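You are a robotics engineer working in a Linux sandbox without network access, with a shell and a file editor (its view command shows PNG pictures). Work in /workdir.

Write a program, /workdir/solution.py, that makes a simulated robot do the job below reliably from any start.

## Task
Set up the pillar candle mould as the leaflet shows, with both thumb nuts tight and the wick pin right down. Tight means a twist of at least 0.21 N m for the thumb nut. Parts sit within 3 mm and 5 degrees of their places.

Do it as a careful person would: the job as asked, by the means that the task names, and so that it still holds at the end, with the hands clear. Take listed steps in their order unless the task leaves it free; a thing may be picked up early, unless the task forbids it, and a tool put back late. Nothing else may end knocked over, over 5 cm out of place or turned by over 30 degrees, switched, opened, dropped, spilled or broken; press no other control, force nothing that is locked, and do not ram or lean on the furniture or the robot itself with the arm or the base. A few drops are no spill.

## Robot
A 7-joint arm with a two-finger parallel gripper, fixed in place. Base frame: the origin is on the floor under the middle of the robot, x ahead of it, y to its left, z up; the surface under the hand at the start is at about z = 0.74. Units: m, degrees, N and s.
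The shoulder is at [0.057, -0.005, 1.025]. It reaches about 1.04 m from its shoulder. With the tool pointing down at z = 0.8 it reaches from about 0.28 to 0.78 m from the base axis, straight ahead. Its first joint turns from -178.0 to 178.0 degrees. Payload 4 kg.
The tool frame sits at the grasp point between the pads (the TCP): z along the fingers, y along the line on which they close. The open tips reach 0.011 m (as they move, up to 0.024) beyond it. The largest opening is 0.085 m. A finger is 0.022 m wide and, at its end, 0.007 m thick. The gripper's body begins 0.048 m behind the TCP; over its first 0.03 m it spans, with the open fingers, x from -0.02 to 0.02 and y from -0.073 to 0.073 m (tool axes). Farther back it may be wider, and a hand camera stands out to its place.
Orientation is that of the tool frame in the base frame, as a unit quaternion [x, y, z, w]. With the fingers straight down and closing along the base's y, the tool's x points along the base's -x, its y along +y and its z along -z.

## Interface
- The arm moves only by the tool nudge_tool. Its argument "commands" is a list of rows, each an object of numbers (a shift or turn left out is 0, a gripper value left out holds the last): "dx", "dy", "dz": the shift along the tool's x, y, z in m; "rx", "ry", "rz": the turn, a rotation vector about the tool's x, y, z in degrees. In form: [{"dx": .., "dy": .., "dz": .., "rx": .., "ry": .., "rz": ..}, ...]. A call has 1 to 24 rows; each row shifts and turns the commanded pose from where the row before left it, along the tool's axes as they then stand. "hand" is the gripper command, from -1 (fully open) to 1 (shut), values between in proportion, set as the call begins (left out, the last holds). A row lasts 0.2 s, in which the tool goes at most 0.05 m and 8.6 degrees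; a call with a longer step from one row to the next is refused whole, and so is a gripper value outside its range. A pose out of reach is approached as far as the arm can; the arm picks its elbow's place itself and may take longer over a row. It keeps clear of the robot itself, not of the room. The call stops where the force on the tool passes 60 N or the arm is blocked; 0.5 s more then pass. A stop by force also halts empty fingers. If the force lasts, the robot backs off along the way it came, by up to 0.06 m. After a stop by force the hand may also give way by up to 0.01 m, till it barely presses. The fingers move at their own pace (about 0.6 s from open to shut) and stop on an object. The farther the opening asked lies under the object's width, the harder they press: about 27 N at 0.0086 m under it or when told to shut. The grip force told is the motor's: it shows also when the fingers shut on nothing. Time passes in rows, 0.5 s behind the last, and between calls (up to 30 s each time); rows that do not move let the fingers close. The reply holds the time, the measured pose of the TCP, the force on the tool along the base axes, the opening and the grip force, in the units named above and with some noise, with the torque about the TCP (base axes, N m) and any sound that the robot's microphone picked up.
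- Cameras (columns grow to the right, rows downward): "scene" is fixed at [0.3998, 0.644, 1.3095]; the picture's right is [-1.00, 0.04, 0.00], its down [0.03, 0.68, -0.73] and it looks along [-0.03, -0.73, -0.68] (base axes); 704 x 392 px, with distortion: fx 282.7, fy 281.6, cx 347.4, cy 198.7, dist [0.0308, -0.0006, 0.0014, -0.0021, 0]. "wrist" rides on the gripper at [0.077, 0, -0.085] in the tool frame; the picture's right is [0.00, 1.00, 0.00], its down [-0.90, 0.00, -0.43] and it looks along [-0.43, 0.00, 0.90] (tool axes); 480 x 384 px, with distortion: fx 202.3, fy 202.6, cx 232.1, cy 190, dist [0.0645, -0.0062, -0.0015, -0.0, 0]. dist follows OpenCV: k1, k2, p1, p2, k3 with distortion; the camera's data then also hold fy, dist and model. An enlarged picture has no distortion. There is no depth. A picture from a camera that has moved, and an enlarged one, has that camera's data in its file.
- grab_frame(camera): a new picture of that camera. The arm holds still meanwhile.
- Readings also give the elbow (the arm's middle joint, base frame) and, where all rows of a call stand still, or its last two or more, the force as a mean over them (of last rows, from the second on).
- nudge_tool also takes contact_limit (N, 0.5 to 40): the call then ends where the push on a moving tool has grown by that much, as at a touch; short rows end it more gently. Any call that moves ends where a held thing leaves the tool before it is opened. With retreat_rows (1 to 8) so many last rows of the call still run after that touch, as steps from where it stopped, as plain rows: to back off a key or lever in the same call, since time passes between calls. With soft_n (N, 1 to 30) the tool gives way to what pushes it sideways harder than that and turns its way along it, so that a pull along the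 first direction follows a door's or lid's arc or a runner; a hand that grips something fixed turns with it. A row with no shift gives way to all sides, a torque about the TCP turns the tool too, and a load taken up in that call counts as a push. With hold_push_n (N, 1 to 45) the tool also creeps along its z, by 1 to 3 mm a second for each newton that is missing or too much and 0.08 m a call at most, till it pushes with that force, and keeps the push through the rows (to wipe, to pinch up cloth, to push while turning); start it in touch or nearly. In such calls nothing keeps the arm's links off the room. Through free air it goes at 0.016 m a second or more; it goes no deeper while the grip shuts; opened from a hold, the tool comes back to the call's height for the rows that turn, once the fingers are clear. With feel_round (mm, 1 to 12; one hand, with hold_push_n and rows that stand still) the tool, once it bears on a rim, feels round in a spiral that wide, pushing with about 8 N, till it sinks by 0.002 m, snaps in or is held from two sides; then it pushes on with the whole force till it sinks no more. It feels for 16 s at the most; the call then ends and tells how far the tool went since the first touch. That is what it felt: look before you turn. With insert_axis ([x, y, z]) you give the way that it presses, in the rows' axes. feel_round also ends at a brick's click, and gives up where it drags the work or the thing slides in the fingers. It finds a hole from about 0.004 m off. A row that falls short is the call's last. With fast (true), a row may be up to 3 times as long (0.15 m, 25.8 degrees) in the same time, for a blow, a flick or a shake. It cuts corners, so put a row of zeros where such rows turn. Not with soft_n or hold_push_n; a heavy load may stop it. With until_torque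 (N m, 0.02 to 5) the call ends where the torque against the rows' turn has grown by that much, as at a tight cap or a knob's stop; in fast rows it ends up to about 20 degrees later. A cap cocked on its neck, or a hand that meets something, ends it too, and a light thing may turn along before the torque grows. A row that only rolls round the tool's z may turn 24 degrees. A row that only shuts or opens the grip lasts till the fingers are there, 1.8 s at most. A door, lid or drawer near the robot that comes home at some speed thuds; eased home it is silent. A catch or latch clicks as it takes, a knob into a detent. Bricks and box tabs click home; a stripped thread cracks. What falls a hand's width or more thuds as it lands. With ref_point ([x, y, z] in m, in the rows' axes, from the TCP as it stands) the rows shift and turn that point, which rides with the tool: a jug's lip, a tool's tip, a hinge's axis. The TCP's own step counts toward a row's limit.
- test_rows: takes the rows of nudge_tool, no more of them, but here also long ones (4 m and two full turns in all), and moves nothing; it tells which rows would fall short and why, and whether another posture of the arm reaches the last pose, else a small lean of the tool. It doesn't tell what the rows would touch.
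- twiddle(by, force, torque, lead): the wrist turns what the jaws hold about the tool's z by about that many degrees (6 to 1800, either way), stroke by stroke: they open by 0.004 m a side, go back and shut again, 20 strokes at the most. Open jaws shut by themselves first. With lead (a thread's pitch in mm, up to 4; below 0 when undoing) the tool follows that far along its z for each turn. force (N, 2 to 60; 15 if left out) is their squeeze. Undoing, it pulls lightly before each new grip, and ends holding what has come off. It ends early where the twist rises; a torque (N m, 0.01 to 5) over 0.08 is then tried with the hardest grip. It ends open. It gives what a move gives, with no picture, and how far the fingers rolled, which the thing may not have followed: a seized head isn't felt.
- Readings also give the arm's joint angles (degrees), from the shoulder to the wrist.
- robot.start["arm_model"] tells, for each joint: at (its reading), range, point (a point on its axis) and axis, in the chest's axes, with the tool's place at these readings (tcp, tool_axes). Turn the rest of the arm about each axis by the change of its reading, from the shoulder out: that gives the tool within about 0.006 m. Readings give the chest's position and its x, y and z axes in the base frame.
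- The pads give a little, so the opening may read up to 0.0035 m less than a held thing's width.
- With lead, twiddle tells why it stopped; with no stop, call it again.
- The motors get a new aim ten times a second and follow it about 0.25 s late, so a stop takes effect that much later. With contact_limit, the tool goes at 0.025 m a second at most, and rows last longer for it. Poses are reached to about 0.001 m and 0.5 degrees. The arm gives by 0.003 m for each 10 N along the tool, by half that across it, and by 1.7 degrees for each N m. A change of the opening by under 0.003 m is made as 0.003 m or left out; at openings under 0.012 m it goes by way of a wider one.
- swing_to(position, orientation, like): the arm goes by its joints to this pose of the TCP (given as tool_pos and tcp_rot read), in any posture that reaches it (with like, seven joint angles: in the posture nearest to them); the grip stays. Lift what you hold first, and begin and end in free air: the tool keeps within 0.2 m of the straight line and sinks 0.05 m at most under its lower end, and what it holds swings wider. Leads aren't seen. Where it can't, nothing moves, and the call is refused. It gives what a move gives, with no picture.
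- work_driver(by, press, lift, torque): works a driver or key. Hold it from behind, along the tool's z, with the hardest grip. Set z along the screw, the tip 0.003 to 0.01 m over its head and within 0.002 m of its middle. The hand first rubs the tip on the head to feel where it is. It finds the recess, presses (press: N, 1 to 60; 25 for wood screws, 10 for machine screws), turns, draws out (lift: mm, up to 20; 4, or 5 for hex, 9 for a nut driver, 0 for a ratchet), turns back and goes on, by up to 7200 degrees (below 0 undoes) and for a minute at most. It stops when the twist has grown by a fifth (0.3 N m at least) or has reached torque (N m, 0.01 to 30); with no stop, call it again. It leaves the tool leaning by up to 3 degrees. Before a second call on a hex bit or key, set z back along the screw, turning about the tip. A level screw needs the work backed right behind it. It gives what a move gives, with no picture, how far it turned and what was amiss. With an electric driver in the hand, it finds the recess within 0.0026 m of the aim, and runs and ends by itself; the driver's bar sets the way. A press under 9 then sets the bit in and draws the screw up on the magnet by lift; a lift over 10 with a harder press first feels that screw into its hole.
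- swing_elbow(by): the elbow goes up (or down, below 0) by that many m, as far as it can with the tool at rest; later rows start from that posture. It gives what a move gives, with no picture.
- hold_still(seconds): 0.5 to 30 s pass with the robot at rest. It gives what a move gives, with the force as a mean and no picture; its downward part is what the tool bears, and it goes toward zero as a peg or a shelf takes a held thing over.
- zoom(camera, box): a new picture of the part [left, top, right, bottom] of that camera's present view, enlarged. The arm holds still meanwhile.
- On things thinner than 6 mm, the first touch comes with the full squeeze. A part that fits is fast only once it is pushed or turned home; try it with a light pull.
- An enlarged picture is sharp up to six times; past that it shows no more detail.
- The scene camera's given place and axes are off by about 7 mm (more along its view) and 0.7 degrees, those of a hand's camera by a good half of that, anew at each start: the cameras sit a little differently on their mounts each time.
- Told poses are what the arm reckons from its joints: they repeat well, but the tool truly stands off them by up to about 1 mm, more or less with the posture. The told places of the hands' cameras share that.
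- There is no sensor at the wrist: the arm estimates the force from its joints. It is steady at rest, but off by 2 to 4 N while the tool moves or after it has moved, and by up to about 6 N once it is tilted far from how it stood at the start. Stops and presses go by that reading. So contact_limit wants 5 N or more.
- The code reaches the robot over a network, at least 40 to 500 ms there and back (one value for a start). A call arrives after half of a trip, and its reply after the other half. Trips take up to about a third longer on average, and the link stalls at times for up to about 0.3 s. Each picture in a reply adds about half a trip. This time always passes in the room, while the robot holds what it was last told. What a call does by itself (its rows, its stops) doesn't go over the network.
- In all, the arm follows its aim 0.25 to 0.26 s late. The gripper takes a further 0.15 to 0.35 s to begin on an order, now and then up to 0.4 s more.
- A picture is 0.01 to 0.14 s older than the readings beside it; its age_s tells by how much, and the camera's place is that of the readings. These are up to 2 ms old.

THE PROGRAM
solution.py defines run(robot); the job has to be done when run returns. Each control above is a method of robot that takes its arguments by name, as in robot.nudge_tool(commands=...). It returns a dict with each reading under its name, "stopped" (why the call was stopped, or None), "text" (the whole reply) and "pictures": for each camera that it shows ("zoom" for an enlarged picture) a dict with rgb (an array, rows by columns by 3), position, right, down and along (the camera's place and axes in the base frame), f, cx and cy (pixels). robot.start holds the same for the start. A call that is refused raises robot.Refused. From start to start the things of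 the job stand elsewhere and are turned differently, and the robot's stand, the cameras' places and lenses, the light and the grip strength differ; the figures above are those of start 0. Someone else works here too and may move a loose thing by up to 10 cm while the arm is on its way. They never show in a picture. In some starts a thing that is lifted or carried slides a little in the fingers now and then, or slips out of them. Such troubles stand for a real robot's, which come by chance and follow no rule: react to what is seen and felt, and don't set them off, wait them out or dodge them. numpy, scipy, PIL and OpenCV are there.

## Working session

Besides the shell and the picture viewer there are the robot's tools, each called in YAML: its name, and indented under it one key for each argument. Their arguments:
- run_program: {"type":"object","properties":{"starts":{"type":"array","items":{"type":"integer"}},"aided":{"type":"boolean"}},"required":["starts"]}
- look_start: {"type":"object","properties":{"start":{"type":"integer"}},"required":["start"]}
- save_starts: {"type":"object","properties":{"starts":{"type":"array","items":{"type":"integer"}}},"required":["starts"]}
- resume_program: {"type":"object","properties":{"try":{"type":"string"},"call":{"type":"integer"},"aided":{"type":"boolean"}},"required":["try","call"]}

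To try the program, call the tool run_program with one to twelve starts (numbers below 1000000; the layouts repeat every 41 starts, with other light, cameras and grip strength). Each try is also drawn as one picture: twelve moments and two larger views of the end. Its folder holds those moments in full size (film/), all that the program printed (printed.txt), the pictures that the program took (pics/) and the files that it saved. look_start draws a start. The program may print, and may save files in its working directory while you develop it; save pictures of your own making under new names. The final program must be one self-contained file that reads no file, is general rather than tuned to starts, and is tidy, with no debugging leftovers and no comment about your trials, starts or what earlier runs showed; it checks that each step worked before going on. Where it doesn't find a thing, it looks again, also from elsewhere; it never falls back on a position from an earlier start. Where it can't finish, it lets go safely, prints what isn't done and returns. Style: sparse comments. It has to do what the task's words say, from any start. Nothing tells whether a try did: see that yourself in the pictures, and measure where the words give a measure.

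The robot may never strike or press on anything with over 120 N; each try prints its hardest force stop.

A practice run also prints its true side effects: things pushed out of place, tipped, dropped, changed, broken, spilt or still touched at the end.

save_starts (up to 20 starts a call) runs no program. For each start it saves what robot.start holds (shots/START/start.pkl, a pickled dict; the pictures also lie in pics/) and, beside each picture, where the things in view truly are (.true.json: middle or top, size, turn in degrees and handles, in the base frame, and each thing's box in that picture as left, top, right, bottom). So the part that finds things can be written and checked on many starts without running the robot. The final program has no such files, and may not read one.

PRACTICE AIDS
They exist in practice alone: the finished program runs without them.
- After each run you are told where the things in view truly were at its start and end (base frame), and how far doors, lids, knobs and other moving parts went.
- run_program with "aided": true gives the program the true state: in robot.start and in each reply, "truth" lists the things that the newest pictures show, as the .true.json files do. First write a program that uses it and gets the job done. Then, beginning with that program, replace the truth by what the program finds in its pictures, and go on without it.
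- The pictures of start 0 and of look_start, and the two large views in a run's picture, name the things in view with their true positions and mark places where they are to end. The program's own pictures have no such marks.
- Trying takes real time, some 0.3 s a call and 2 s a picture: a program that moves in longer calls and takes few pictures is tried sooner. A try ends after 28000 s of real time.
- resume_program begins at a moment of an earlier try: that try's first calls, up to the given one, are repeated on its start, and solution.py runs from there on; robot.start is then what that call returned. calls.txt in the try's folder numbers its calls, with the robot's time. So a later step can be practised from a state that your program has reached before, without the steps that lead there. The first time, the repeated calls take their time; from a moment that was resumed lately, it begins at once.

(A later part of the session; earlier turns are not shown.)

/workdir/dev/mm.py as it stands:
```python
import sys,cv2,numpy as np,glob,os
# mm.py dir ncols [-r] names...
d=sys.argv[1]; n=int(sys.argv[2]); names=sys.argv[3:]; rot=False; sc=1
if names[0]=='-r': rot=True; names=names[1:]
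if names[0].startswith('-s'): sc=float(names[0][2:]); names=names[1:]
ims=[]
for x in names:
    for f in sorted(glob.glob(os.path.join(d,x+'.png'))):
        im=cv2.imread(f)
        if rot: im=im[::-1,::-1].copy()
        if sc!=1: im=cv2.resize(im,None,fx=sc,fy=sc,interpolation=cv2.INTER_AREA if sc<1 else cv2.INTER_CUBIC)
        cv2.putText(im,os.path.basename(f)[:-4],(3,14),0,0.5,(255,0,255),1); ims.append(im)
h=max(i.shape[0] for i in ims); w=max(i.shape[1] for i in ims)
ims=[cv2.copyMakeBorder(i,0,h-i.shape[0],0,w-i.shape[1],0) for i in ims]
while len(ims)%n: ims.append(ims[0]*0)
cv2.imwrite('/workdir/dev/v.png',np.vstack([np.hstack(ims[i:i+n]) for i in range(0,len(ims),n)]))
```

run_program:
  starts: [0]

```text
start 0: the program ran to its end; ended at 199 s after 146 calls; force stops 0; side effects: none; picture: runs/005_start0/film.png
truly, at the start (base frame, m): mould foot middle [0.597, 0.196, 0.81], turned -130.0 degrees; mould plug middle [0.354, 0.349, 0.751], turned -43.0 degrees; mould half middle [0.659, 0.393, 0.78], turned 132.0 degrees; mould clip middle [0.622, 0.051, 0.77], turned -87.0 degrees; mould half middle [0.462, 0.35, 0.78], turned 52.0 degrees; mould clip middle [0.551, 0.027, 0.77], turned -93.0 degrees; pouring collar middle [0.415, 0.443, 0.75], turned -93.0 degrees; mould bridge middle [0.42, 0.166, 0.751], turned -93.0 degrees; wick pin middle [0.559, -0.088, 0.81], turned -90.0 degrees; thumb nut middle [0.472, 0.138, 0.748], turned 96.0 degrees; thumb nut middle [0.472, -0.049, 0.748], turned -117.0 degrees; pin block middle [0.56, -0.089, 0.76], turned -90.0 degrees
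truly, at the end (base frame, m): mould foot middle [0.597, 0.196, 0.81], turned -130.0 degrees; mould plug middle [0.354, 0.349, 0.751], turned -43.0 degrees; mould half middle [0.659, 0.393, 0.78], turned 132.0 degrees; mould clip middle [0.622, 0.051, 0.77], turned -87.0 degrees; mould half middle [0.462, 0.35, 0.78], turned 52.0 degrees; mould clip middle [0.551, 0.027, 0.77], turned -93.0 degrees; pouring collar middle [0.415, 0.443, 0.75], turned -93.0 degrees; mould bridge middle [0.42, 0.166, 0.751], turned -93.0 degrees; wick pin middle [0.559, -0.088, 0.81], turned -90.0 degrees; thumb nut middle [0.472, 0.138, 0.748], turned 96.0 degrees; thumb nut middle [0.472, -0.049, 0.748], turned -117.0 degrees
] 0.0853
go [ 0.5546 -0.0382  0.92  ] err [-0.1 -0.2  0.1] [ 0.25 -0.07 -0.11] None [-1.8, 0.0, 1.5] 135.9 [-0.7, 31.5, 6.3, 87.8, -3.9, 60.7, -77.0] 0.0853
go [ 0.5787 -0.0915  0.97  ] err [ 0.1 -0.  -0.1] [-0.14 -0.33  0.1 ] None [-0.1, 0.9, 0.8] 138.6 [-17.2, 33.9, -12.4, 74.6, 7.2, 72.6, -5.5] 0.0853
go [ 0.5505 -0.1061  0.92  ] err [-0.4 -0.1 -0.9] [-0.18  0.29  0.  ] None [0.7, -0.4, 0.9] 141.2 [-31.2, 36.2, -31.0, 85.7, 19.7, 63.3, 61.2] 0.0853
go [ 0.559 -0.088  0.93 ] err [0.3 0.1 0.6] [-0.19 -0.18 -0.12] None [-1.0, 0.3, 1.7] 143.8 [-37.4, 41.5, -49.2, 83.0, 32.2, 70.1, 124.6] 0.0853
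go [ 0.4165 -0.0324  0.915 ] err [0.7 1.1 1.1] [-0.1  -0.24  0.39] None [0.5, -1.0, 2.1] 146.1 [-35.4, 21.1, -39.3, 112.9, 17.1, 51.7, 66.8] 0.0853
go [ 0.472 -0.049  0.93 ] err [-0.3  0.3  1.2] [-0.09  0.45 -0.21] None [-0.6, 0.5, 1.0] 153.3 [5.7, 21.9, 17.0, 102.7, -7.3, 56.9, -142.4] 0.0853
go [ 0.4919 -0.0514  0.97  ] err [-0.1 -0.5 -1.4] [0.12 0.11 0.1 ] None [-0.7, 0.8, 1.4] 157.7 [-18.6, 22.3, -16.1, 94.6, 6.6, 63.9, -6.2] 0.0853
go [ 0.472 -0.049  0.93 ] err [0.4 0.2 1.1] [-0.14 -0.07  0.2 ] None [-0.7, 0.7, 1.4] 162.2 [-43.2, 32.0, -54.4, 101.2, 29.2, 62.1, 121.8] 0.0853
go [ 0.3266 -0.0015  0.915 ] err [-0.1 -0.4  0. ] [ 0.15 -0.17  0.03] None [0.0, 1.2, 1.6] 164.5 [-42.1, 9.7, -46.4, 127.3, 9.8, 46.7, 72.5] 0.0853
go [0.354 0.349 0.93 ] err [-0.6  0.7  0.3] [-0.01 -0.16 -0.13] None [-1.6, -0.1, 0.2] 169.7 [42.3, 27.0, -11.1, 94.3, 5.8, 59.1, -155.1] 0.0853
go [0.3669 0.3643 0.97  ] err [-0.9 -0.9  0.8] [ 0.    0.   -0.27] None [-2.6, -0.6, -0.1] 174.2 [20.1, 34.9, -49.8, 85.5, 27.3, 72.3, -23.0] 0.0853
go [0.354 0.349 0.93 ] err [0.7 0.  0.5] [-0.21 -0.15  0.19] None [-1.2, 0.6, 1.6] 178.6 [8.3, 54.9, -83.9, 93.1, 55.0, 83.1, 102.4] 0.0853
go [0.2344 0.2536 0.915 ] err [-0.8 -0.2  0.6] [ 0.18 -0.19  0.38] None [-0.6, 0.7, 1.4] 180.8 [-1.0, 34.1, -81.5, 120.7, 39.7, 60.6, 38.5] 0.0853
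go [0.415 0.443 0.93 ] err [-0.5  1.9  0.7] [-0.17 -0.15  0.05] None [-0.5, -0.1, 1.5] 188.0 [47.9, 40.7, -6.4, 68.9, 4.2, 70.6, -152.8] 0.0853
go [0.4275 0.4586 0.97  ] err [-0.8 -0.6 -0.2] [-0.31 -0.15 -0.66] None [-0.9, -0.3, 1.0] 192.5 [34.5, 47.1, -40.4, 58.5, 28.8, 83.2, -16.4] 0.0853
go [0.415 0.443 0.93 ] err [ 0.5  0.4 -0.2] [-0.38  0.16  0.09] None [-0.4, 0.3, 1.1] 196.9 [23.0, 57.8, -70.5, 68.0, 52.7, 86.1, 117.1] 0.0853
go [0.2978 0.3447 0.915 ] err [-0.7 -0.1  0.6] [-0.33 -0.25  0.55] None [-0.9, 0.8, 0.6] 199.1 [15.3, 38.6, -63.9, 102.1, 38.8, 64.4, 48.5] 0.0853
```

```bash
cd /workdir; sed -n '1,44p' runs/005_start0/printed.txt | cut -c1-200 | sed 's/None//' | cut -c1-110; grep -n "fall\|short" runs/005_start0/printed.txt | cut -c1-600; python3 dev/mm.py runs/005_start0 3 -s0.9 'grip[0-5]'
```

```text
time_s: 9.6
tool_pos: [0.4502, 0.2, 1.0496]
tcp_rot: [1.0, 0.001, -0.001, 0.001]
force: [-0.5, 1.5, 2.7]
torque: [-0.18, 0.01, -0.02]
gripper_width: 0.0853
finger_force: 0.0
joint angles: [26.7, 18.3, -0.5, 83.7, 0.2, 78.2, -27.1]
elbow: [0.18, 0.0539, 1.4242]
chest position: [0.0, -0.0, 1.0247]
chest axes: [[1.0, 0.0, 0.0], [0.0, 1.0, 0.0], [0.0, 0.0, 1.0]]
go [0.45 0.35 1.  ] err [0.3 0.5 0.4] [-0.23 -0.11  0.  ]  [0.7, 0.0, 1.7] 10.9 [40.3, 31.6, -2.7, 71.9, 1.5, 
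hand 0.085 0.0853 0.1 11.7
go [0.45 0.35 1.  ] err [ 0.5  0.2 -1. ] [-0.24  0.08  0.16]  [-0.5, 0.7, 2.1] 14.9 [28.7, 33.3, -23.5, 72.2, 
hand 0.085 0.0853 0.0 15.7
go [0.45 0.35 1.  ] err [-0.7 -0.1  0.5] [-0.08  0.08  0.16]  [-0.9, 1.1, 2.7] 16.8 [28.7, 33.2, -23.6, 72.1, 
hand 0.03 0.03 0.1 18.1
go [0.45 0.35 1.  ] err [-0.3 -0.2  0.4] [-0.32  0.16  0.16]  [0.6, -0.1, 1.4] 19.1 [28.7, 33.1, -23.5, 72.3, 
hand 0.005 0.004 0.0 20.3
go [0.45 0.35 1.  ] err [-1.   0.1  0. ] [-0.08  0.24  0.16]  [-1.5, 0.6, 2.0] 25.7 [52.3, 31.8, 18.2, 72.7, -
hand 0.06 0.06 0.0 27.1
go [0.45 0.35 1.  ] err [-0.3  0.2  0.3] [-0.11 -0.11  0.  ]  [-0.4, -0.5, 1.0] 30.4 [40.2, 31.5, -2.7, 72.2, 
hand 0.02 0.02 0.1 31.8
hand 0.085 0.0853 0.1 33.6
go [0.5  0.2  0.95] err [-0.4 -0.5 -0.8] [ 0.11 -0.11 -0.11]  [-0.1, 1.7, -0.9] 35.1 [23.3, 28.4, -1.4, 87.3, 
go [0.5006 0.1995 0.9492] err [ 0.7  0.2 -0.1] [0.   0.   0.34]  [-1.1, 0.6, 1.0] 35.8 [23.4, 28.6, -1.2, 87.0
go [0.5018 0.1997 0.9491] err [-0.6  0.2 -0.1] [ 0.    0.   -0.11]  [-1.3, 0.8, 0.6] 36.6 [23.4, 28.6, -1.3, 8
go [0.5017 0.1999 0.949 ] err [0.6 0.  0.1] [ 0.   -0.11 -0.11]  [-1.5, 0.7, 1.1] 37.3 [23.3, 28.7, -1.3, 86.8
go [0.5025 0.1999 0.9491] err [-0.3  0.1 -0.1] [ 0.   -0.11 -0.11]  [-1.5, 0.6, 1.1] 38.1 [23.3, 28.7, -1.3, 8
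go [0.5024 0.2    0.949 ] err [-0.5 -0.1  0.1] [0.   0.46 0.34]  [-0.9, 0.4, 1.7] 38.8 [23.6, 28.4, -1.1, 87.4
go [0.5014 0.1999 0.9491] err [0.8 0.1 0. ] [ 0.    0.   -0.11]  [-0.7, 0.3, 0.5] 39.6 [23.3, 28.7, -1.3, 86.8
go [0.5017 0.2    0.9491] err [-0.8 -0.1  0.2] [ 0.    0.   -0.11]  [-0.6, 0.0, 0.5] 40.3 [23.4, 28.6, -1.3, 8
go [0.4999 0.1999 0.9493] err [ 0.   0.1 -0.1] [ 0.    0.   -0.11]  [-0.9, -0.3, 0.2] 41.1 [23.4, 28.5, -1.3, 
go [0.4999 0.201  0.9492] err [0.4 0.1 0.2] [0.   0.   0.46]  [-0.6, -0.8, -0.1] 42.0 [23.6, 28.5, -1.2, 87.1,
go [0.5003 0.2016 0.9494] err [ 0.  -0.4  0. ] [ 0.    0.   -0.11]  [-0.1, -0.4, 0.2] 42.8 [23.5, 28.5, -1.3, 
go [0.5003 0.2017 0.9494] err [-0.1 -0.4  0. ] [ 0.   -0.11 -0.11]  [-0.1, -0.3, 0.3] 43.5 [23.5, 28.5, -1.3, 
go [0.5002 0.2015 0.9494] err [0.1 0.9 0.1] [ 0.    0.   -0.11]  [0.3, 0.0, 1.0] 44.3 [23.7, 28.6, -1.3, 86.9,
go [0.5003 0.2026 0.9495] err [ 0.  -0.3 -0.2] [ 0.   -0.11 -0.11]  [0.2, -0.1, 1.0] 45.0 [23.6, 28.6, -1.3, 8
go [0.5003 0.2018 0.9493] err [-0.2 -0.8 -0.1] [ 0.   -0.11 -0.11]  [-0.5, 0.2, 1.1] 45.8 [23.5, 28.5, -1.3, 8
go [0.5001 0.2005 0.9492] err [-0.1  0.6  0.1] [0.   0.   0.46]  [-0.9, 0.4, 0.4] 46.5 [23.6, 28.5, -1.2, 87.1
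go [0.5    0.2001 0.9493] err [0.1 0.1 0.2] [ 0.   -0.11 -0.11]  [-0.3, 1.1, 0.9] 47.3 [23.4, 28.5, -1.3, 87.2
{'stopped': , 'text': 'would fall short: row 1 (row 1: joint 4 at its end (1 is at the shoulder); short by 0.1
go [0.597 0.196 0.93 ] err [0.9 0.1 1.7] [ 0.04 -0.36 -0.11]  [-0.7, 0.5, 1.2] 51.3 [35.0, 42.4, 30.0, 69.5, -
go [0.5683 0.2369 0.92  ] err [-0.7 -0.4 -1. ] [ 0.11  0.2  -0.02]  [-0.7, 0.8, 0.8] 54.0 [31.3, 39.8, 11.9, 7
42:{'stopped': None, 'text': 'would fall short: row 1 (row 1: joint 4 at its end (1 is at the shoulder); short by 0.17 m and 0.0 degrees; no clear posture reaches the last pose from here)', 'would fall short': 'row 1 (row 1: joint 4 at its end (1 is at the shoulder); short by 0.17 m and 0.0 degrees; no clear posture reaches the last pose from here)', 'pictures': {}}
```

View /workdir/dev/v.png

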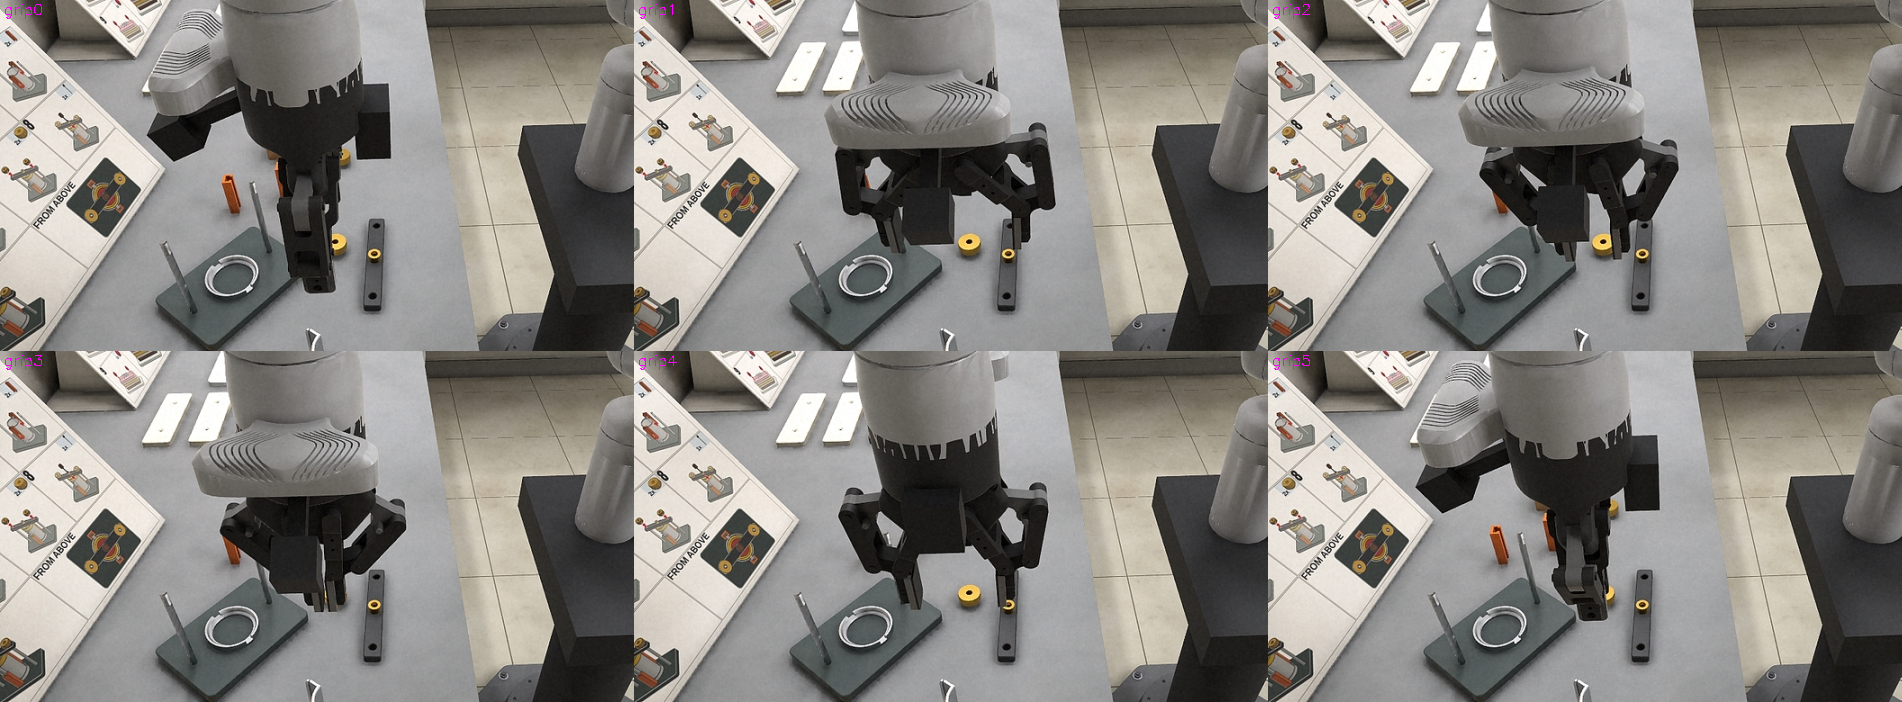

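```bash
cd /workdir; python3 dev/mm.py runs/005_start0 3 'ring[15]' 'half5' 'clip[15]' 'collar5' 'nut5' 'pin5' 'plug5'
```

```text
(no output)
```

View /workdir/dev/v.png

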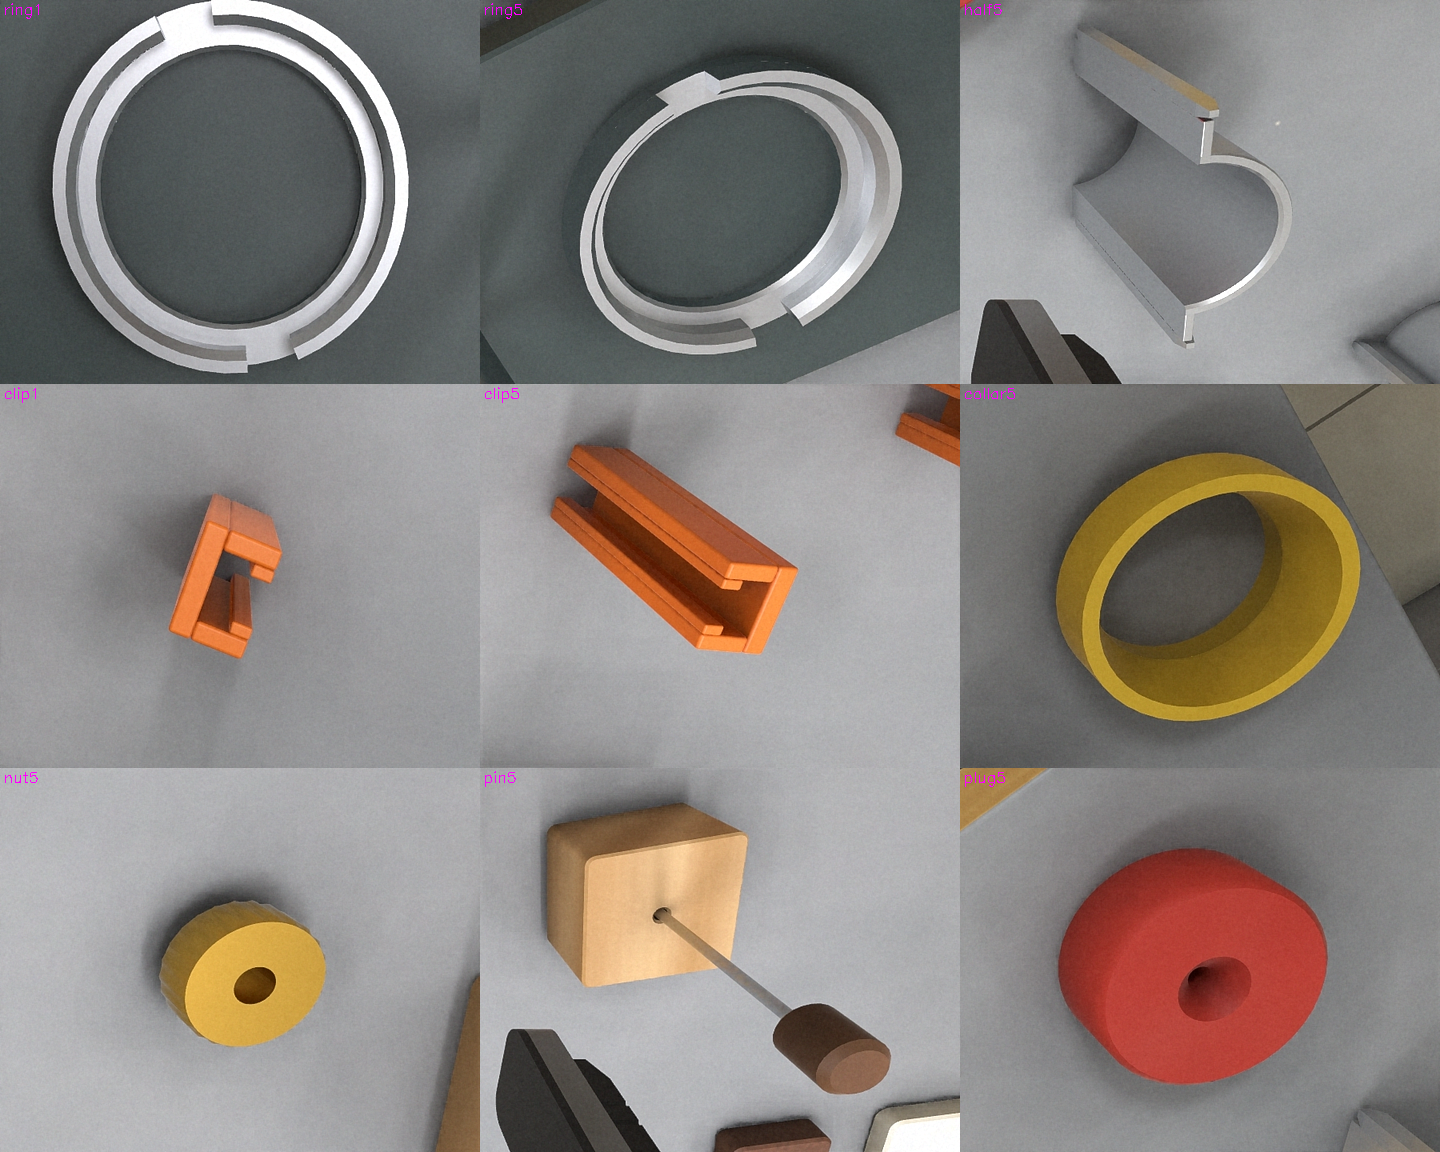

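```bash
cd /workdir; cat > dev/ef.py <<'E'
import numpy as np, cv2, pickle
from scipy.spatial.transform import Rotation as Rot
from scipy.ndimage import gaussian_filter1d
class View:
    def __init__(s,pic):
        s.pic=pic; s.img=pic['rgb'].astype(np.float32)
        s.C0=np.array(pic['position']); u,_,v=np.linalg.svd(np.array([pic['right'],pic['down'],pic['along']])); s.M0=u@v
        s.f=np.array([pic['f'],pic.get('fy',pic['f'])]); s.c=np.array([pic['cx'],pic['cy']]); s.dist=pic.get('dist'); s.mount(np.zeros(6))
    def mount(s,m):
        s.C=s.C0+s.M0.T@m[:3]; s.M=Rot.from_rotvec(m[3:]).as_matrix().T@s.M0
    def project(s,P):
        d=(P-s.C)@s.M.T; x=d[...,:2]/d[...,2:]
        if s.dist is not None:
            k1,k2,p1,p2,_=s.dist; a,b=x[...,0],x[...,1]; r2=a*a+b*b; g=1+k1*r2+k2*r2*r2
            x=np.stack([a*g+2*p1*a*b+p2*(r2+2*a*a),b*g+p1*(r2+2*b*b)+2*p2*a*b],-1)
        return x*s.f+s.c
    def sample(s,uv):
        return cv2.remap(s.img,uv[...,0].astype(np.float32),uv[...,1].astype(np.float32),cv2.INTER_LINEAR,borderMode=cv2.BORDER_REPLICATE)
    def back(s,uv,z):
        x=(np.array(uv,float)-s.c)/s.f; d=s.M.T@np.array([*x,1]); return s.C+d*(z-s.C[2])/d[2]
def search(v,P,T,L,pol=None):
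    uv=v.project(P); t=v.project(P+1e-4*T)-uv; t/=np.linalg.norm(t,axis=1,keepdims=True)+1e-12
    n=np.stack([-t[:,1],t[:,0]],1); K=int(L)+4; k=np.arange(-K,K+.01,0.5)
    prof=sum(v.sample(uv[:,None]+n[:,None]*k[None,:,None]+a*t[:,None]) for a in(-1.5,0,1.5))/3
    g=gaussian_filter1d(prof,1.6,axis=1,order=1)*2
    m=np.linalg.norm(g,axis=2)
    if pol is not None: m=m*np.where(pol[:,None]*g.sum(2)>=0,1,0)
    pk=np.zeros_like(m,bool); pk[:,1:-1]=(m[:,1:-1]>=m[:,:-2])&(m[:,1:-1]>m[:,2:])
    sc=np.sqrt(m)*pk*np.exp(-(k/L)**2)*(abs(k)<=L)
    j=np.clip(sc.argmax(1),1,len(k)-2); i=np.arange(len(P))
    a,b,c=m[i,j-1],m[i,j],m[i,j+1]
    d=k[j]+0.5*np.clip(0.5*(a-c)/(a-2*b+c-1e-9),-1,1)
    H,W=v.img.shape[:2]
    ok=(sc.max(1)>0)&(b>3)&(uv[:,0]>3)&(uv[:,0]<W-4)&(uv[:,1]>3)&(uv[:,1]<H-4)
    return uv+n*d[:,None],n,ok
def fit(model,x0,views,scale,Ls=(20,12,8,5,3,3),mount=None,prior=None):
    x=np.array(x0,float); scale=np.array(scale,float); xs=x.copy()
    def pts(x,k):
        if mount is not None: views[k].mount(mount(x))
        return model(x,views[k],k)
    for L in Ls:
        obs=[]
        for k,v in enumerate(views):
            r=pts(x,k); obs.append(search(v,r[0],r[1],L,r[2] if len(r)>2 else None))
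        def res(x): return np.concatenate([(((views[k].project(pts(x,k)[0]))-e)*n).sum(1)[ok] for k,(e,n,ok) in enumerate(obs)])
        for it in range(4):
            r=res(x); J=np.stack([(res(x+np.eye(len(x))[i]*scale[i]*1e-3)-r)/1e-3 for i in range(len(x))],1)
            w=1/(1+(r/max(0.4,L/5))**2)
            H=J.T@(J*w[:,None])+np.eye(len(x)); x=x-scale*np.linalg.solve(H,J.T@(w*r)+(x-xs)/scale)
    r=res(x); print('n',len(r),'med',np.median(abs(r)).round(2),'inl',(abs(r)<1).mean().round(2))
    return x
def circ(c,r,z,a0=0,a1=360,n=60):
    a=np.radians(a0+(a1-a0)*(np.arange(n)+.5)/n)
    return np.stack([c[0]+r*np.cos(a),c[1]+r*np.sin(a),z+0*a],1),np.stack([-np.sin(a),np.cos(a),0*a],1)
def line(a,b,n=20):
    a,b=np.array(a,float),np.array(b,float); t=(np.arange(n)+.5)/n
    return a+(b-a)*t[:,None],np.tile((b-a)/np.linalg.norm(b-a),(n,1))
def cat(*e): return np.vstack([x[0] for x in e]),np.vstack([x[1] for x in e])
def draw(views,model,x,ncol=3,fn='/workdir/dev/v.png'):
    ims=[]
    for k,v in enumerate(views):
        im=v.pic['rgb'][:,:,::-1].copy()
        for u in v.project(model(x,v,k)[0]): cv2.circle(im,tuple(int(round(a*16)) for a in u),12,(0,255,0),-1,cv2.LINE_AA,4)
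        ims.append(im)
    while len(ims)%ncol: ims.append(ims[0]*0)
    cv2.imwrite(fn,np.vstack([np.hstack(ims[i:i+ncol]) for i in range(0,len(ims),ncol)]))
def load(d,names): return [View(pickle.load(open(f'{d}/{n}.pkl','rb'))) for n in names]
def rectify(v,c,z,yaw,half,res):
    g=np.arange(-half,half,res); X,Y=np.meshgrid(g,-g); a=np.radians(yaw)
    P=np.stack([c[0]+X*np.cos(a)-Y*np.sin(a),c[1]+X*np.sin(a)+Y*np.cos(a),z+0*X],-1)
    return v.sample(v.project(P)).astype(np.uint8)[:,:,::-1].copy()
E
cat > dev/cal0.py <<'E'
from ef import *
np.set_printoptions(suppress=True,precision=2,linewidth=160)
D='/workdir/runs/005_start0'
names=[f'plug{i}' for i in(0,2,4,5)]+[f'collar{i}' for i in(0,2,4,5)]+[f'nut{i}' for i in(0,2,4,5)]+[f'ring{i}' for i in range(6)]
V=load(D,names)
# blob centres -> rough mount
from scipy.optimize import least_squares
def m_ring(x,v,k):
    P,T=cat(circ(x[:2],x[2],x[3],-130-80,-130+80),circ(x[:2],x[2],x[3],50-80,50+80))
    return P,T
obs=[]
for v,n in zip(V[-6:],names[-6:]):
    g=v.img.mean(2); m=(g>150).astype(np.uint8); m=cv2.morphologyEx(m,cv2.MORPH_CLOSE,np.ones((9,9)))
    k,l,st,_=cv2.connectedComponentsWithStats(m); j=[i for i in range(1,k) if np.hypot(*(_[i]-[240,192]))<130]; pts=np.argwhere(np.isin(l,j))[:,::-1]
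    h=cv2.convexHull(pts.astype(np.int32))[:,0].astype(float); obs.append(h)
def res(x):
    out=[]
    for v,h in zip(V[-6:],obs):
        v.mount(x[4:]); out+= [np.linalg.norm(v.back(u,x[3])[:2]-x[:2])-x[2] for u in h]
    return np.r_[np.array(out)*1000,x[4:7]/0.004*.3,x[7:]/0.007*.3]
r=least_squares(res,[0.597,0.196,0.032,0.76,0,0,0,0,0,0],loss='cauchy',f_scale=0.3,x_scale=1e-3); print(r.x*1000)
def model(x,v,k):
    if k<4: return circ(x[10:12],x[12],x[13])
    if k<8: return cat(circ(x[14:16],x[16],x[17]),circ(x[14:16],x[18],x[17]))
    if k<12: return cat(circ(x[19:21],x[21],x[22]),circ(x[19:21],x[23],x[22],n=20))
    return m_ring(x,v,k)
x=np.r_[r.x,0.354,0.349,0.0075,0.762,0.415,0.443,0.0285,0.761,0.025,0.472,-0.049,0.014,0.757,0.004]
x=fit(model,x,V,[0.003]*len(x),mount=lambda x:x[4:10],Ls=(12,12,8,8,5,3,3,2))
print('ring',x[:4]*1000,'mount',x[4:10]*1000,'\nplug',x[10:14]*1000,'collar',x[14:19]*1000,'nut',x[19:]*1000)
np.save('mount0.npy',x[4:10])
for k,v in enumerate(V):
    v.mount(x[4:10]); C=v.C.copy()
    y=fit(lambda y,v,_:(model(x,v,k)[0]+[y[0],y[1],0],model(x,v,k)[1]),[0,0],[v],[0.003]*2,Ls=(5,3,2)); print(names[k],y*1000)
E
cd dev; python3 cal0.py | paste - - | cut -c1-250
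```

```text
[596.41 195.91  32.46 743.31   1.75 -11.47  23.54  -1.67   4.91  -1.9 ]	n 958 med 0.22 inl 0.87
ring [596.42 195.96  32.47 744.  ] mount [  1.85 -11.11  22.85  -1.38   4.55  -2.19] 	plug [353.34 348.72   7.49 762.24] collar [414.98 443.24  28.33 759.82  24.72] nut [472.85 -48.65  13.94 755.72   5.56]
n 13 med 0.43 inl 0.69	plug0 [ 0.02 -0.03]
n 11 med 0.33 inl 0.73	plug2 [-0.    0.01]
n 13 med 0.81 inl 0.62	plug4 [ 0.04 -0.05]
n 8 med 0.15 inl 0.88	plug5 [ 0.03 -0.13]
n 37 med 0.73 inl 0.62	collar0 [-0.  0.]
n 38 med 0.79 inl 0.58	collar2 [ 0.05 -0.03]
n 40 med 0.96 inl 0.5	collar4 [-0.28  0.21]
n 24 med 0.65 inl 0.71	collar5 [-0.46  0.21]
n 18 med 0.63 inl 0.61	nut0 [0.03 0.22]
n 14 med 0.33 inl 0.71	nut2 [ 0.39 -0.02]
n 15 med 0.55 inl 0.8	nut4 [-0.03  0.28]
n 12 med 0.56 inl 0.83	nut5 [ 0.   -0.01]
n 120 med 0.22 inl 1.0	ring0 [ 0.07 -0.17]
n 114 med 0.2 inl 1.0	ring1 [-0.15  0.04]
n 120 med 0.08 inl 1.0	ring2 [-0.01  0.02]
n 120 med 0.1 inl 1.0	ring3 [0.01 0.03]
n 120 med 0.1 inl 1.0	ring4 [ 0.05 -0.03]
n 120 med 0.11 inl 1.0	ring5 [0.   0.02]
```

```bash
cd /workdir/dev; python3 - <<'E'
s=open('cal0.py').read()
s=s.replace("x=np.r_[r.x,","x=np.r_[r.x[:3],0.764,0.00185,-0.0025,0.0045,r.x[7:],").replace("x=fit(model,x,V,[0.003]*len(x)","sc=np.array([0.003]*len(x)); sc[[13,17,22]]=2e-5\nx=fit(model,x,V,sc").replace("Ls=(12,12,8,8,5,3,3,2)","Ls=(25,20,12,12,8,8,5,3,3,2)")
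open('cal0.py','w').write(s)
E
python3 cal0.py | paste - - | cut -c1-250
```

```text
[596.41 195.91  32.46 743.31   1.75 -11.47  23.54  -1.67   4.91  -1.9 ]	n 1479 med 0.33 inl 0.81
ring [596.35 195.96  32.47 766.05] mount [ 1.78 -2.69  2.93 -5.48  4.65 -2.22] 	plug [353.05 348.27   7.45 762.  ] collar [415.22 444.08  26.76 761.    26.76] nut [470.95 -48.07  14.51 757.     4.31]
n 60 med 0.1 inl 1.0	plug0 [-0.83  0.16]
n 60 med 0.06 inl 1.0	plug2 [0.07 0.22]
n 60 med 0.03 inl 1.0	plug4 [-0.07 -0.09]
n 60 med 0.07 inl 0.95	plug5 [0.05 0.  ]
n 68 med 0.68 inl 0.71	collar0 [-0.19  0.04]
n 72 med 0.61 inl 0.72	collar2 [-0.07  0.08]
n 62 med 0.59 inl 0.74	collar4 [-0.06 -0.07]
n 66 med 0.57 inl 0.76	collar5 [0.07 0.03]
n 80 med 0.07 inl 1.0	nut0 [-0.01  0.03]
n 80 med 0.06 inl 1.0	nut2 [0.03 0.  ]
n 80 med 0.05 inl 1.0	nut4 [-0.12 -0.45]
n 80 med 0.05 inl 1.0	nut5 [-0.76 -0.48]
n 120 med 0.18 inl 1.0	ring0 [ 0.06 -0.28]
n 114 med 0.43 inl 1.0	ring1 [-0.11  0.07]
n 120 med 0.09 inl 1.0	ring2 [-0.1   0.05]
n 120 med 0.13 inl 1.0	ring3 [ 0.12 -0.05]
n 120 med 0.08 inl 1.0	ring4 [ 0.03 -0.01]
n 120 med 0.14 inl 1.0	ring5 [-0.05  0.05]
```

```bash
cd /workdir/dev; python3 - <<'E'
s=open('cal0.py').read()
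s=s.replace("0.0285,0.761,0.025,0.472,-0.049,0.014,0.757,0.004]","0.0284,0.761,0.0252,0.471,-0.048,0.0145,0.757,0.0043]").replace("0.764,0.00185,-0.0025,0.0045,r.x[7:],0.354,0.349","0.766,0.00178,-0.0027,0.003,-0.0055,0.0046,-0.0022,0.353,0.3483").replace("0.415,0.443","0.4152,0.444").replace("Ls=(25,20,12,12,8,8,5,3,3,2)","Ls=(8,8,8,5,5,5,3,3,2)").replace("sc[[13,17,22]]=2e-5","sc[[13,17,22]]=2e-6")
open('cal0.py','w').write(s)
E
python3 cal0.py | paste - - | cut -c1-250 | head -2
cat > meas.py <<'E'
from ef import *
D='/workdir/runs/005_start0'; m=np.load('mount0.npy')
def R(n,c,z,yaw,half,N=600,D=D):
    v=load(D,[n])[0]; v.mount(m); im=rectify(v,c,z,yaw,half,2*half/N)[:N,:N]
    st=0.005 if half<0.05 else 0.01
    if half<0.016: st=0.001
    for g in np.arange(-20,21)*st:
        u=int(round(N/2+g/half*N/2))
        for h in np.arange(-20,21)*st:
            w=int(round(N/2+h/half*N/2))
            if 0<=u<N and 0<=w<N: cv2.circle(im,(u,w),1 if g or h else 3,(0,255,0),-1)
    cv2.putText(im,f'{n} z={z} {half*2000/N:.3f}mm/px',(3,14),0,0.5,(255,0,255),1); return im
if __name__=='__main__':
  cv2.imwrite('v.png',np.vstack([np.hstack([R('ring1',[.5964,.196],.766,50,0.0375),R('ring1',[.5964,.196],.758,50,0.0375),R('half1',[.462,.35],.82,52,0.045)]),np.hstack([R('clip1',[.551,.027],.8,-93,0.015),R('bridge1',[.42,.166],.75,-93,0.09),R('foot2',[.5964,.196],.752,50,0.09)])]))
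E
python3 meas.py
```

```text
[596.41 195.91  32.46 743.31   1.75 -11.47  23.54  -1.67   4.91  -1.9 ]	n 1691 med 0.36 inl 0.83
ring [596.36 195.96  32.48 765.96] mount [ 2.   -2.98  2.73 -6.61  3.74 -3.17] 	plug [352.97 348.36   7.46 762.  ] collar [413.67 442.78  28.49 761.    24.91] nut [470.94 -48.08  14.52 757.     4.32]
```

View /workdir/dev/v.png

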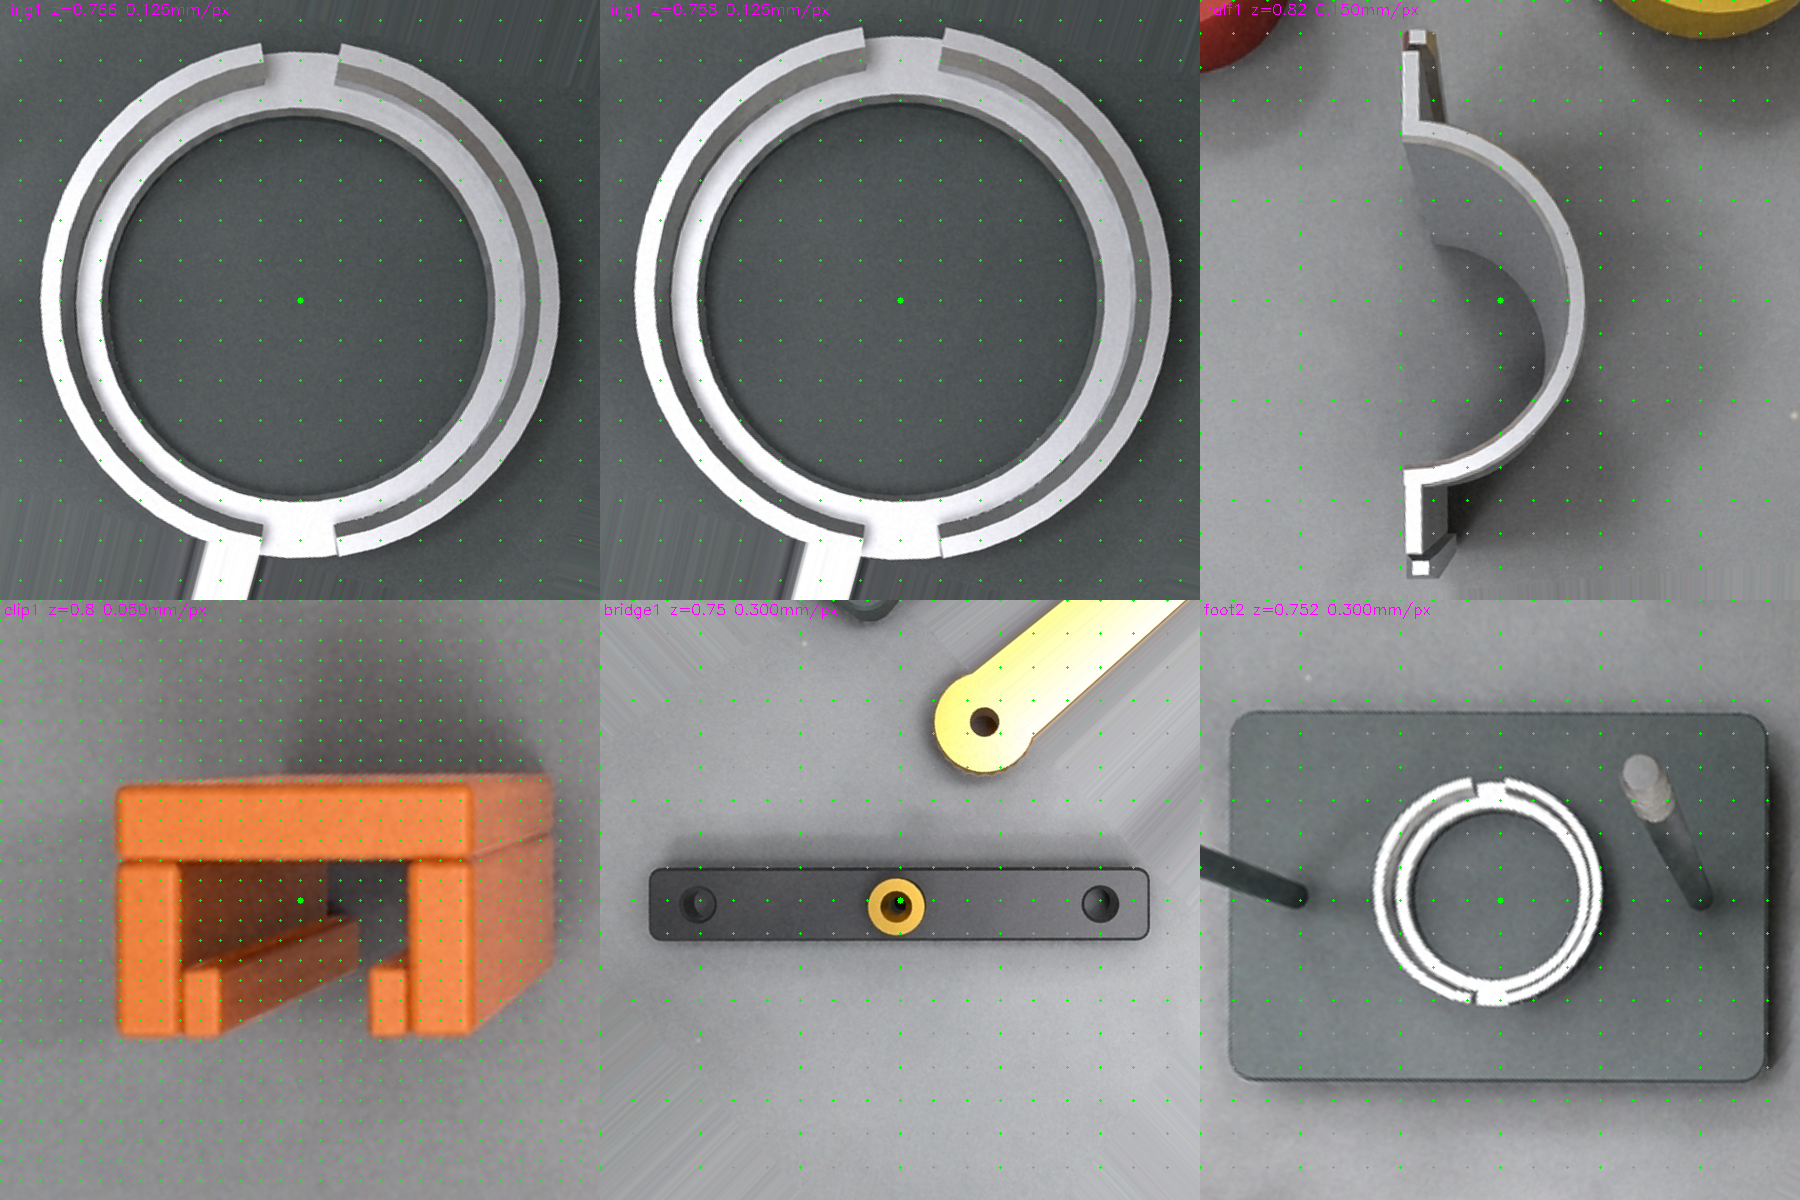

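```bash
cd /workdir/dev; cat > dims.py <<'E'
from ef import *
np.set_printoptions(suppress=True,precision=2,linewidth=160)
D='/workdir/runs/005_start0'; m=np.load('mount0.npy')
def place(e,x):
    R=Rot.from_euler('z',x[2]*10).as_matrix(); return e[0]@R.T+[x[0],x[1],0.74],e[1]@R.T
def sil(c,r,z0,z1,C,n=20):
    d=C[:2]-c; L=np.linalg.norm(d); a=np.arctan2(d[1],d[0]); b=np.arccos(r/L)
    return cat(*[line([c[0]+r*np.cos(a+s*b),c[1]+r*np.sin(a+s*b),z0],[c[0]+r*np.cos(a+s*b),c[1]+r*np.sin(a+s*b),z1],n) for s in(-1,1)])
def loc(v,x): return Rot.from_euler('z',x[2]*10).as_matrix().T@(v.C-[x[0],x[1],0.74])
def run(names,pose,dims,f,Ls=(6,5,4,3,2,2),fix=(),freem=False):
    V=load(D,names); keys=list(dims); n=len(keys)
    for v in V: v.mount(m)
    def model(x,v,k): return place(f({a:b for a,b in zip(keys,x[3:3+n])},loc(v,x)),x[:3]+np.r_[x[9+n+2*k:11+n+2*k],0])
    x=np.r_[pose[0],pose[1],np.radians(pose[2])/10,np.array(list(dims.values()))/1000,m,np.zeros(2*len(V))]
    sc=np.r_[[0.003]*3,[1e-7 if k in fix else 0.002 for k in keys],[0.001 if freem else 1e-7]*6,[0.00003]*(2*len(V))]
    x=fit(model,x,V,sc,Ls=Ls,mount=lambda x:x[3+n:9+n])
    print(x[:2]*1000,np.degrees(x[2]*10).round(2),{k:float(round(a*1000,2)) for k,a in zip(keys,x[3:])},x[3+n:9+n]*1000,x[9+n:]*1000)
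    return V,model,x
O=np.zeros(2)
def foot(d,C):
    e=[circ(O,d[r],d[z],a+12,a+168,40) for a in(-90,90) for r,z in(('ro','zr'),('rt','zr'))]
    e+=[circ(O,d['ri'],d['zl'])]
    for s in(-1,1):
        e+=[line([s*d['a'],-.045,d['zp']],[s*d['a'],.045,d['zp']]),line([-.07,s*d['b'],d['zp']],[.07,s*d['b'],d['zp']]),circ([s*d['s'],0],d['rs'],d['zs'],n=16),sil(np.array([s*d['s'],0]),d['rr'],.07,.135,C)]
    return cat(*e)
def ring(d,C):
    e=[circ(O,d[r],d[z],a+12,a+168,40) for a in(-90,90) for r,z in(('ro','zr'),('rt','zr'),('rc','zc'))]
    return cat(*e,circ(O,d['ri'],d['zl']))
def half(d,C):
    e=[circ(O,d['ro'],d['h'],-82,82,50),circ(O,d['ri'],d['h'],-85,85,50)]
    for s in(-1,1): e+=[line([d['x0'],s*.026,d['h']],[d['x0'],s*.037,d['h']],12),line([d['x1'],s*.029,d['h']],[d['x1'],s*.037,d['h']],10)]
    return cat(*e)
def clip(d,C):
    a,b,h,i,g=d['a'],d['b'],d['h'],d['i'],d['g']
    e=[line([-a*.9,b,h],[a*.9,b,h]),line([-i*.9,d['yb'],h],[i*.9,d['yb'],h])]
    for s in(-1,1): e+=[line([s*a,-b*.9,h],[s*a,b*.9,h]),line([s*a*.9,-b,h],[s*g*1.1,-b,h],8),line([s*i,d['yb']*.8,h],[s*i,d['yl']*.9,h],8),line([s*g,-b*.9,h],[s*g,d['yl']*1.1,h],6),line([s*g*1.1,d['yl'],h],[s*i*.9,d['yl'],h],4)]
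    return cat(*e)
def bridge(d,C):
    e=[circ(O,d['rb'],d['zb'],n=30),circ(O,d['rf'],d['zb'],n=20)]
    for s in(-1,1): e+=[line([s*d['a'],-.007,d['z']],[s*d['a'],.007,d['z']],8),line([-.07,s*d['b'],d['z']],[.07,s*d['b'],d['z']]),circ([s*d['s'],0],d['rh'],d['z'],n=20)]
    return cat(*e)
def pin(d,C):
    t=np.array([d['tx'],d['ty']])
    return cat(circ(t,d['rt'],d['zt'],n=30),sil(t*.9,d['rk'],.115,.130,C),sil(t*.5,d['rr'],.06,.085,C))
if __name__=='__main__':
  r=run([f'foot{i}' for i in range(6)]+[f'ring{i}' for i in range(6)],[.5964,.196,50],dict(ro=32.5,zr=26,rt=30.1,ri=24.4,zl=19,a=80,b=55,zp=12,s=60,rs=3,zs=140,rr=4),foot,fix=('zs',),freem=True,Ls=(8,6,5,4,3,2,2))
  m=r[2][15:21]; np.save('mount0b.npy',m)
  draw(r[0][:6],r[1],r[2])
  run([f'ring{i}' for i in range(6)],[.5964,.196,50],dict(ro=32.5,zr=26,rt=30.1,rc=28.3,zc=23,ri=24.4,zl=19),ring)
  run([f'half{i}' for i in range(6)],[.462-.0143*.616,.35-.0143*.788,52],dict(ro=27.5,ri=25,h=80,x0=0,x1=2.5),half,Ls=(8,6,5,4,3,2,2))
  run([f'clip{i}' for i in range(6)],[.5505,.0273,-93],dict(a=8.9,b=6.25,h=60,i=5.7,g=3.75,yb=2.65,yl=-2.7),clip)
  run([f'bridge{i}' for i in range(6)],[.419,.166,-93],dict(rb=8,zb=22,rf=4.5,a=75,b=11,z=10,s=60,rh=5.3),bridge)
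  run([f'pin{i}' for i in range(6)],[.56,-.089,0],dict(tx=-2,ty=1,rt=7,zt=134.5,rk=9,rr=2),pin,Ls=(15,10,6,4,3,2,2))
E
python3 dims.py
```

```text
n 3673 med 0.26 inl 0.93
[596.36 195.98] 49.74 {'ro': 32.48, 'zr': 25.9, 'rt': 30.07, 'ri': 25.27, 'zl': 19.92, 'a': 79.79, 'b': 54.89, 'zp': 15.33, 's': 59.98, 'rs': 2.99, 'zs': 140.0, 'rr': 3.95} [ 2.09 -2.36  2.97 -4.09  3.66 -2.48] [ 0.01 -0.02  0.01  0.02  0.    0.05 -0.   -0.01 -0.03  0.    0.03  0.02  0.   -0.1  -0.09  0.02 -0.04  0.03  0.09 -0.03  0.02  0.01 -0.01  0.03]
n 1759 med 0.24 inl 0.9
[596.36 195.95] 50.0 {'ro': 32.49, 'zr': 25.86, 'rt': 30.09, 'rc': 28.51, 'zc': 23.83, 'ri': 24.89, 'zl': 17.67} [ 2.09 -2.36  2.97 -4.09  3.66 -2.48] [-0.01 -0.11 -0.07  0.01 -0.04  0.04  0.08 -0.02  0.03  0.03  0.01  0.04]
n 853 med 0.3 inl 0.92
[452.85 338.28] 52.35 {'ro': 27.48, 'ri': 25.23, 'h': 79.6, 'x0': 0.16, 'x1': 2.75} [ 2.09 -2.36  2.97 -4.09  3.66 -2.48] [-0.02  0.   -0.01 -0.03  0.01 -0.01 -0.01  0.05  0.01 -0.04  0.02  0.03]
n 790 med 0.39 inl 0.78
[550.5   27.47] -92.66 {'a': 8.94, 'b': 6.16, 'h': 59.43, 'i': 5.77, 'g': 3.75, 'yb': 2.68, 'yl': -2.89} [ 2.09 -2.36  2.97 -4.09  3.66 -2.48] [ 0.03  0.04  0.    0.01 -0.02 -0.01  0.03 -0.02 -0.   -0.02 -0.04  0.  ]
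n 862 med 0.21 inl 0.92
[418.84 166.2 ] -92.95 {'rb': 8.06, 'zb': 21.63, 'rf': 4.46, 'a': 74.79, 'b': 10.97, 'z': 11.33, 's': 60.01, 'rh': 5.61} [ 2.09 -2.36  2.97 -4.09  3.66 -2.48] [ 0.03  0.01  0.   -0.   -0.01  0.01 -0.   -0.02 -0.02 -0.02 -0.01  0.02]
n 589 med 0.35 inl 0.84
[558.89 -88.81] -0.05 {'tx': -1.58, 'ty': 2.89, 'rt': 7.28, 'zt': 134.69, 'rk': 8.94, 'rr': 1.92} [ 2.09 -2.36  2.97 -4.09  3.66 -2.48] [ 0.01 -0.03  0.02  0.01  0.    0.01 -0.03  0.01 -0.02 -0.02  0.01  0.01]
```

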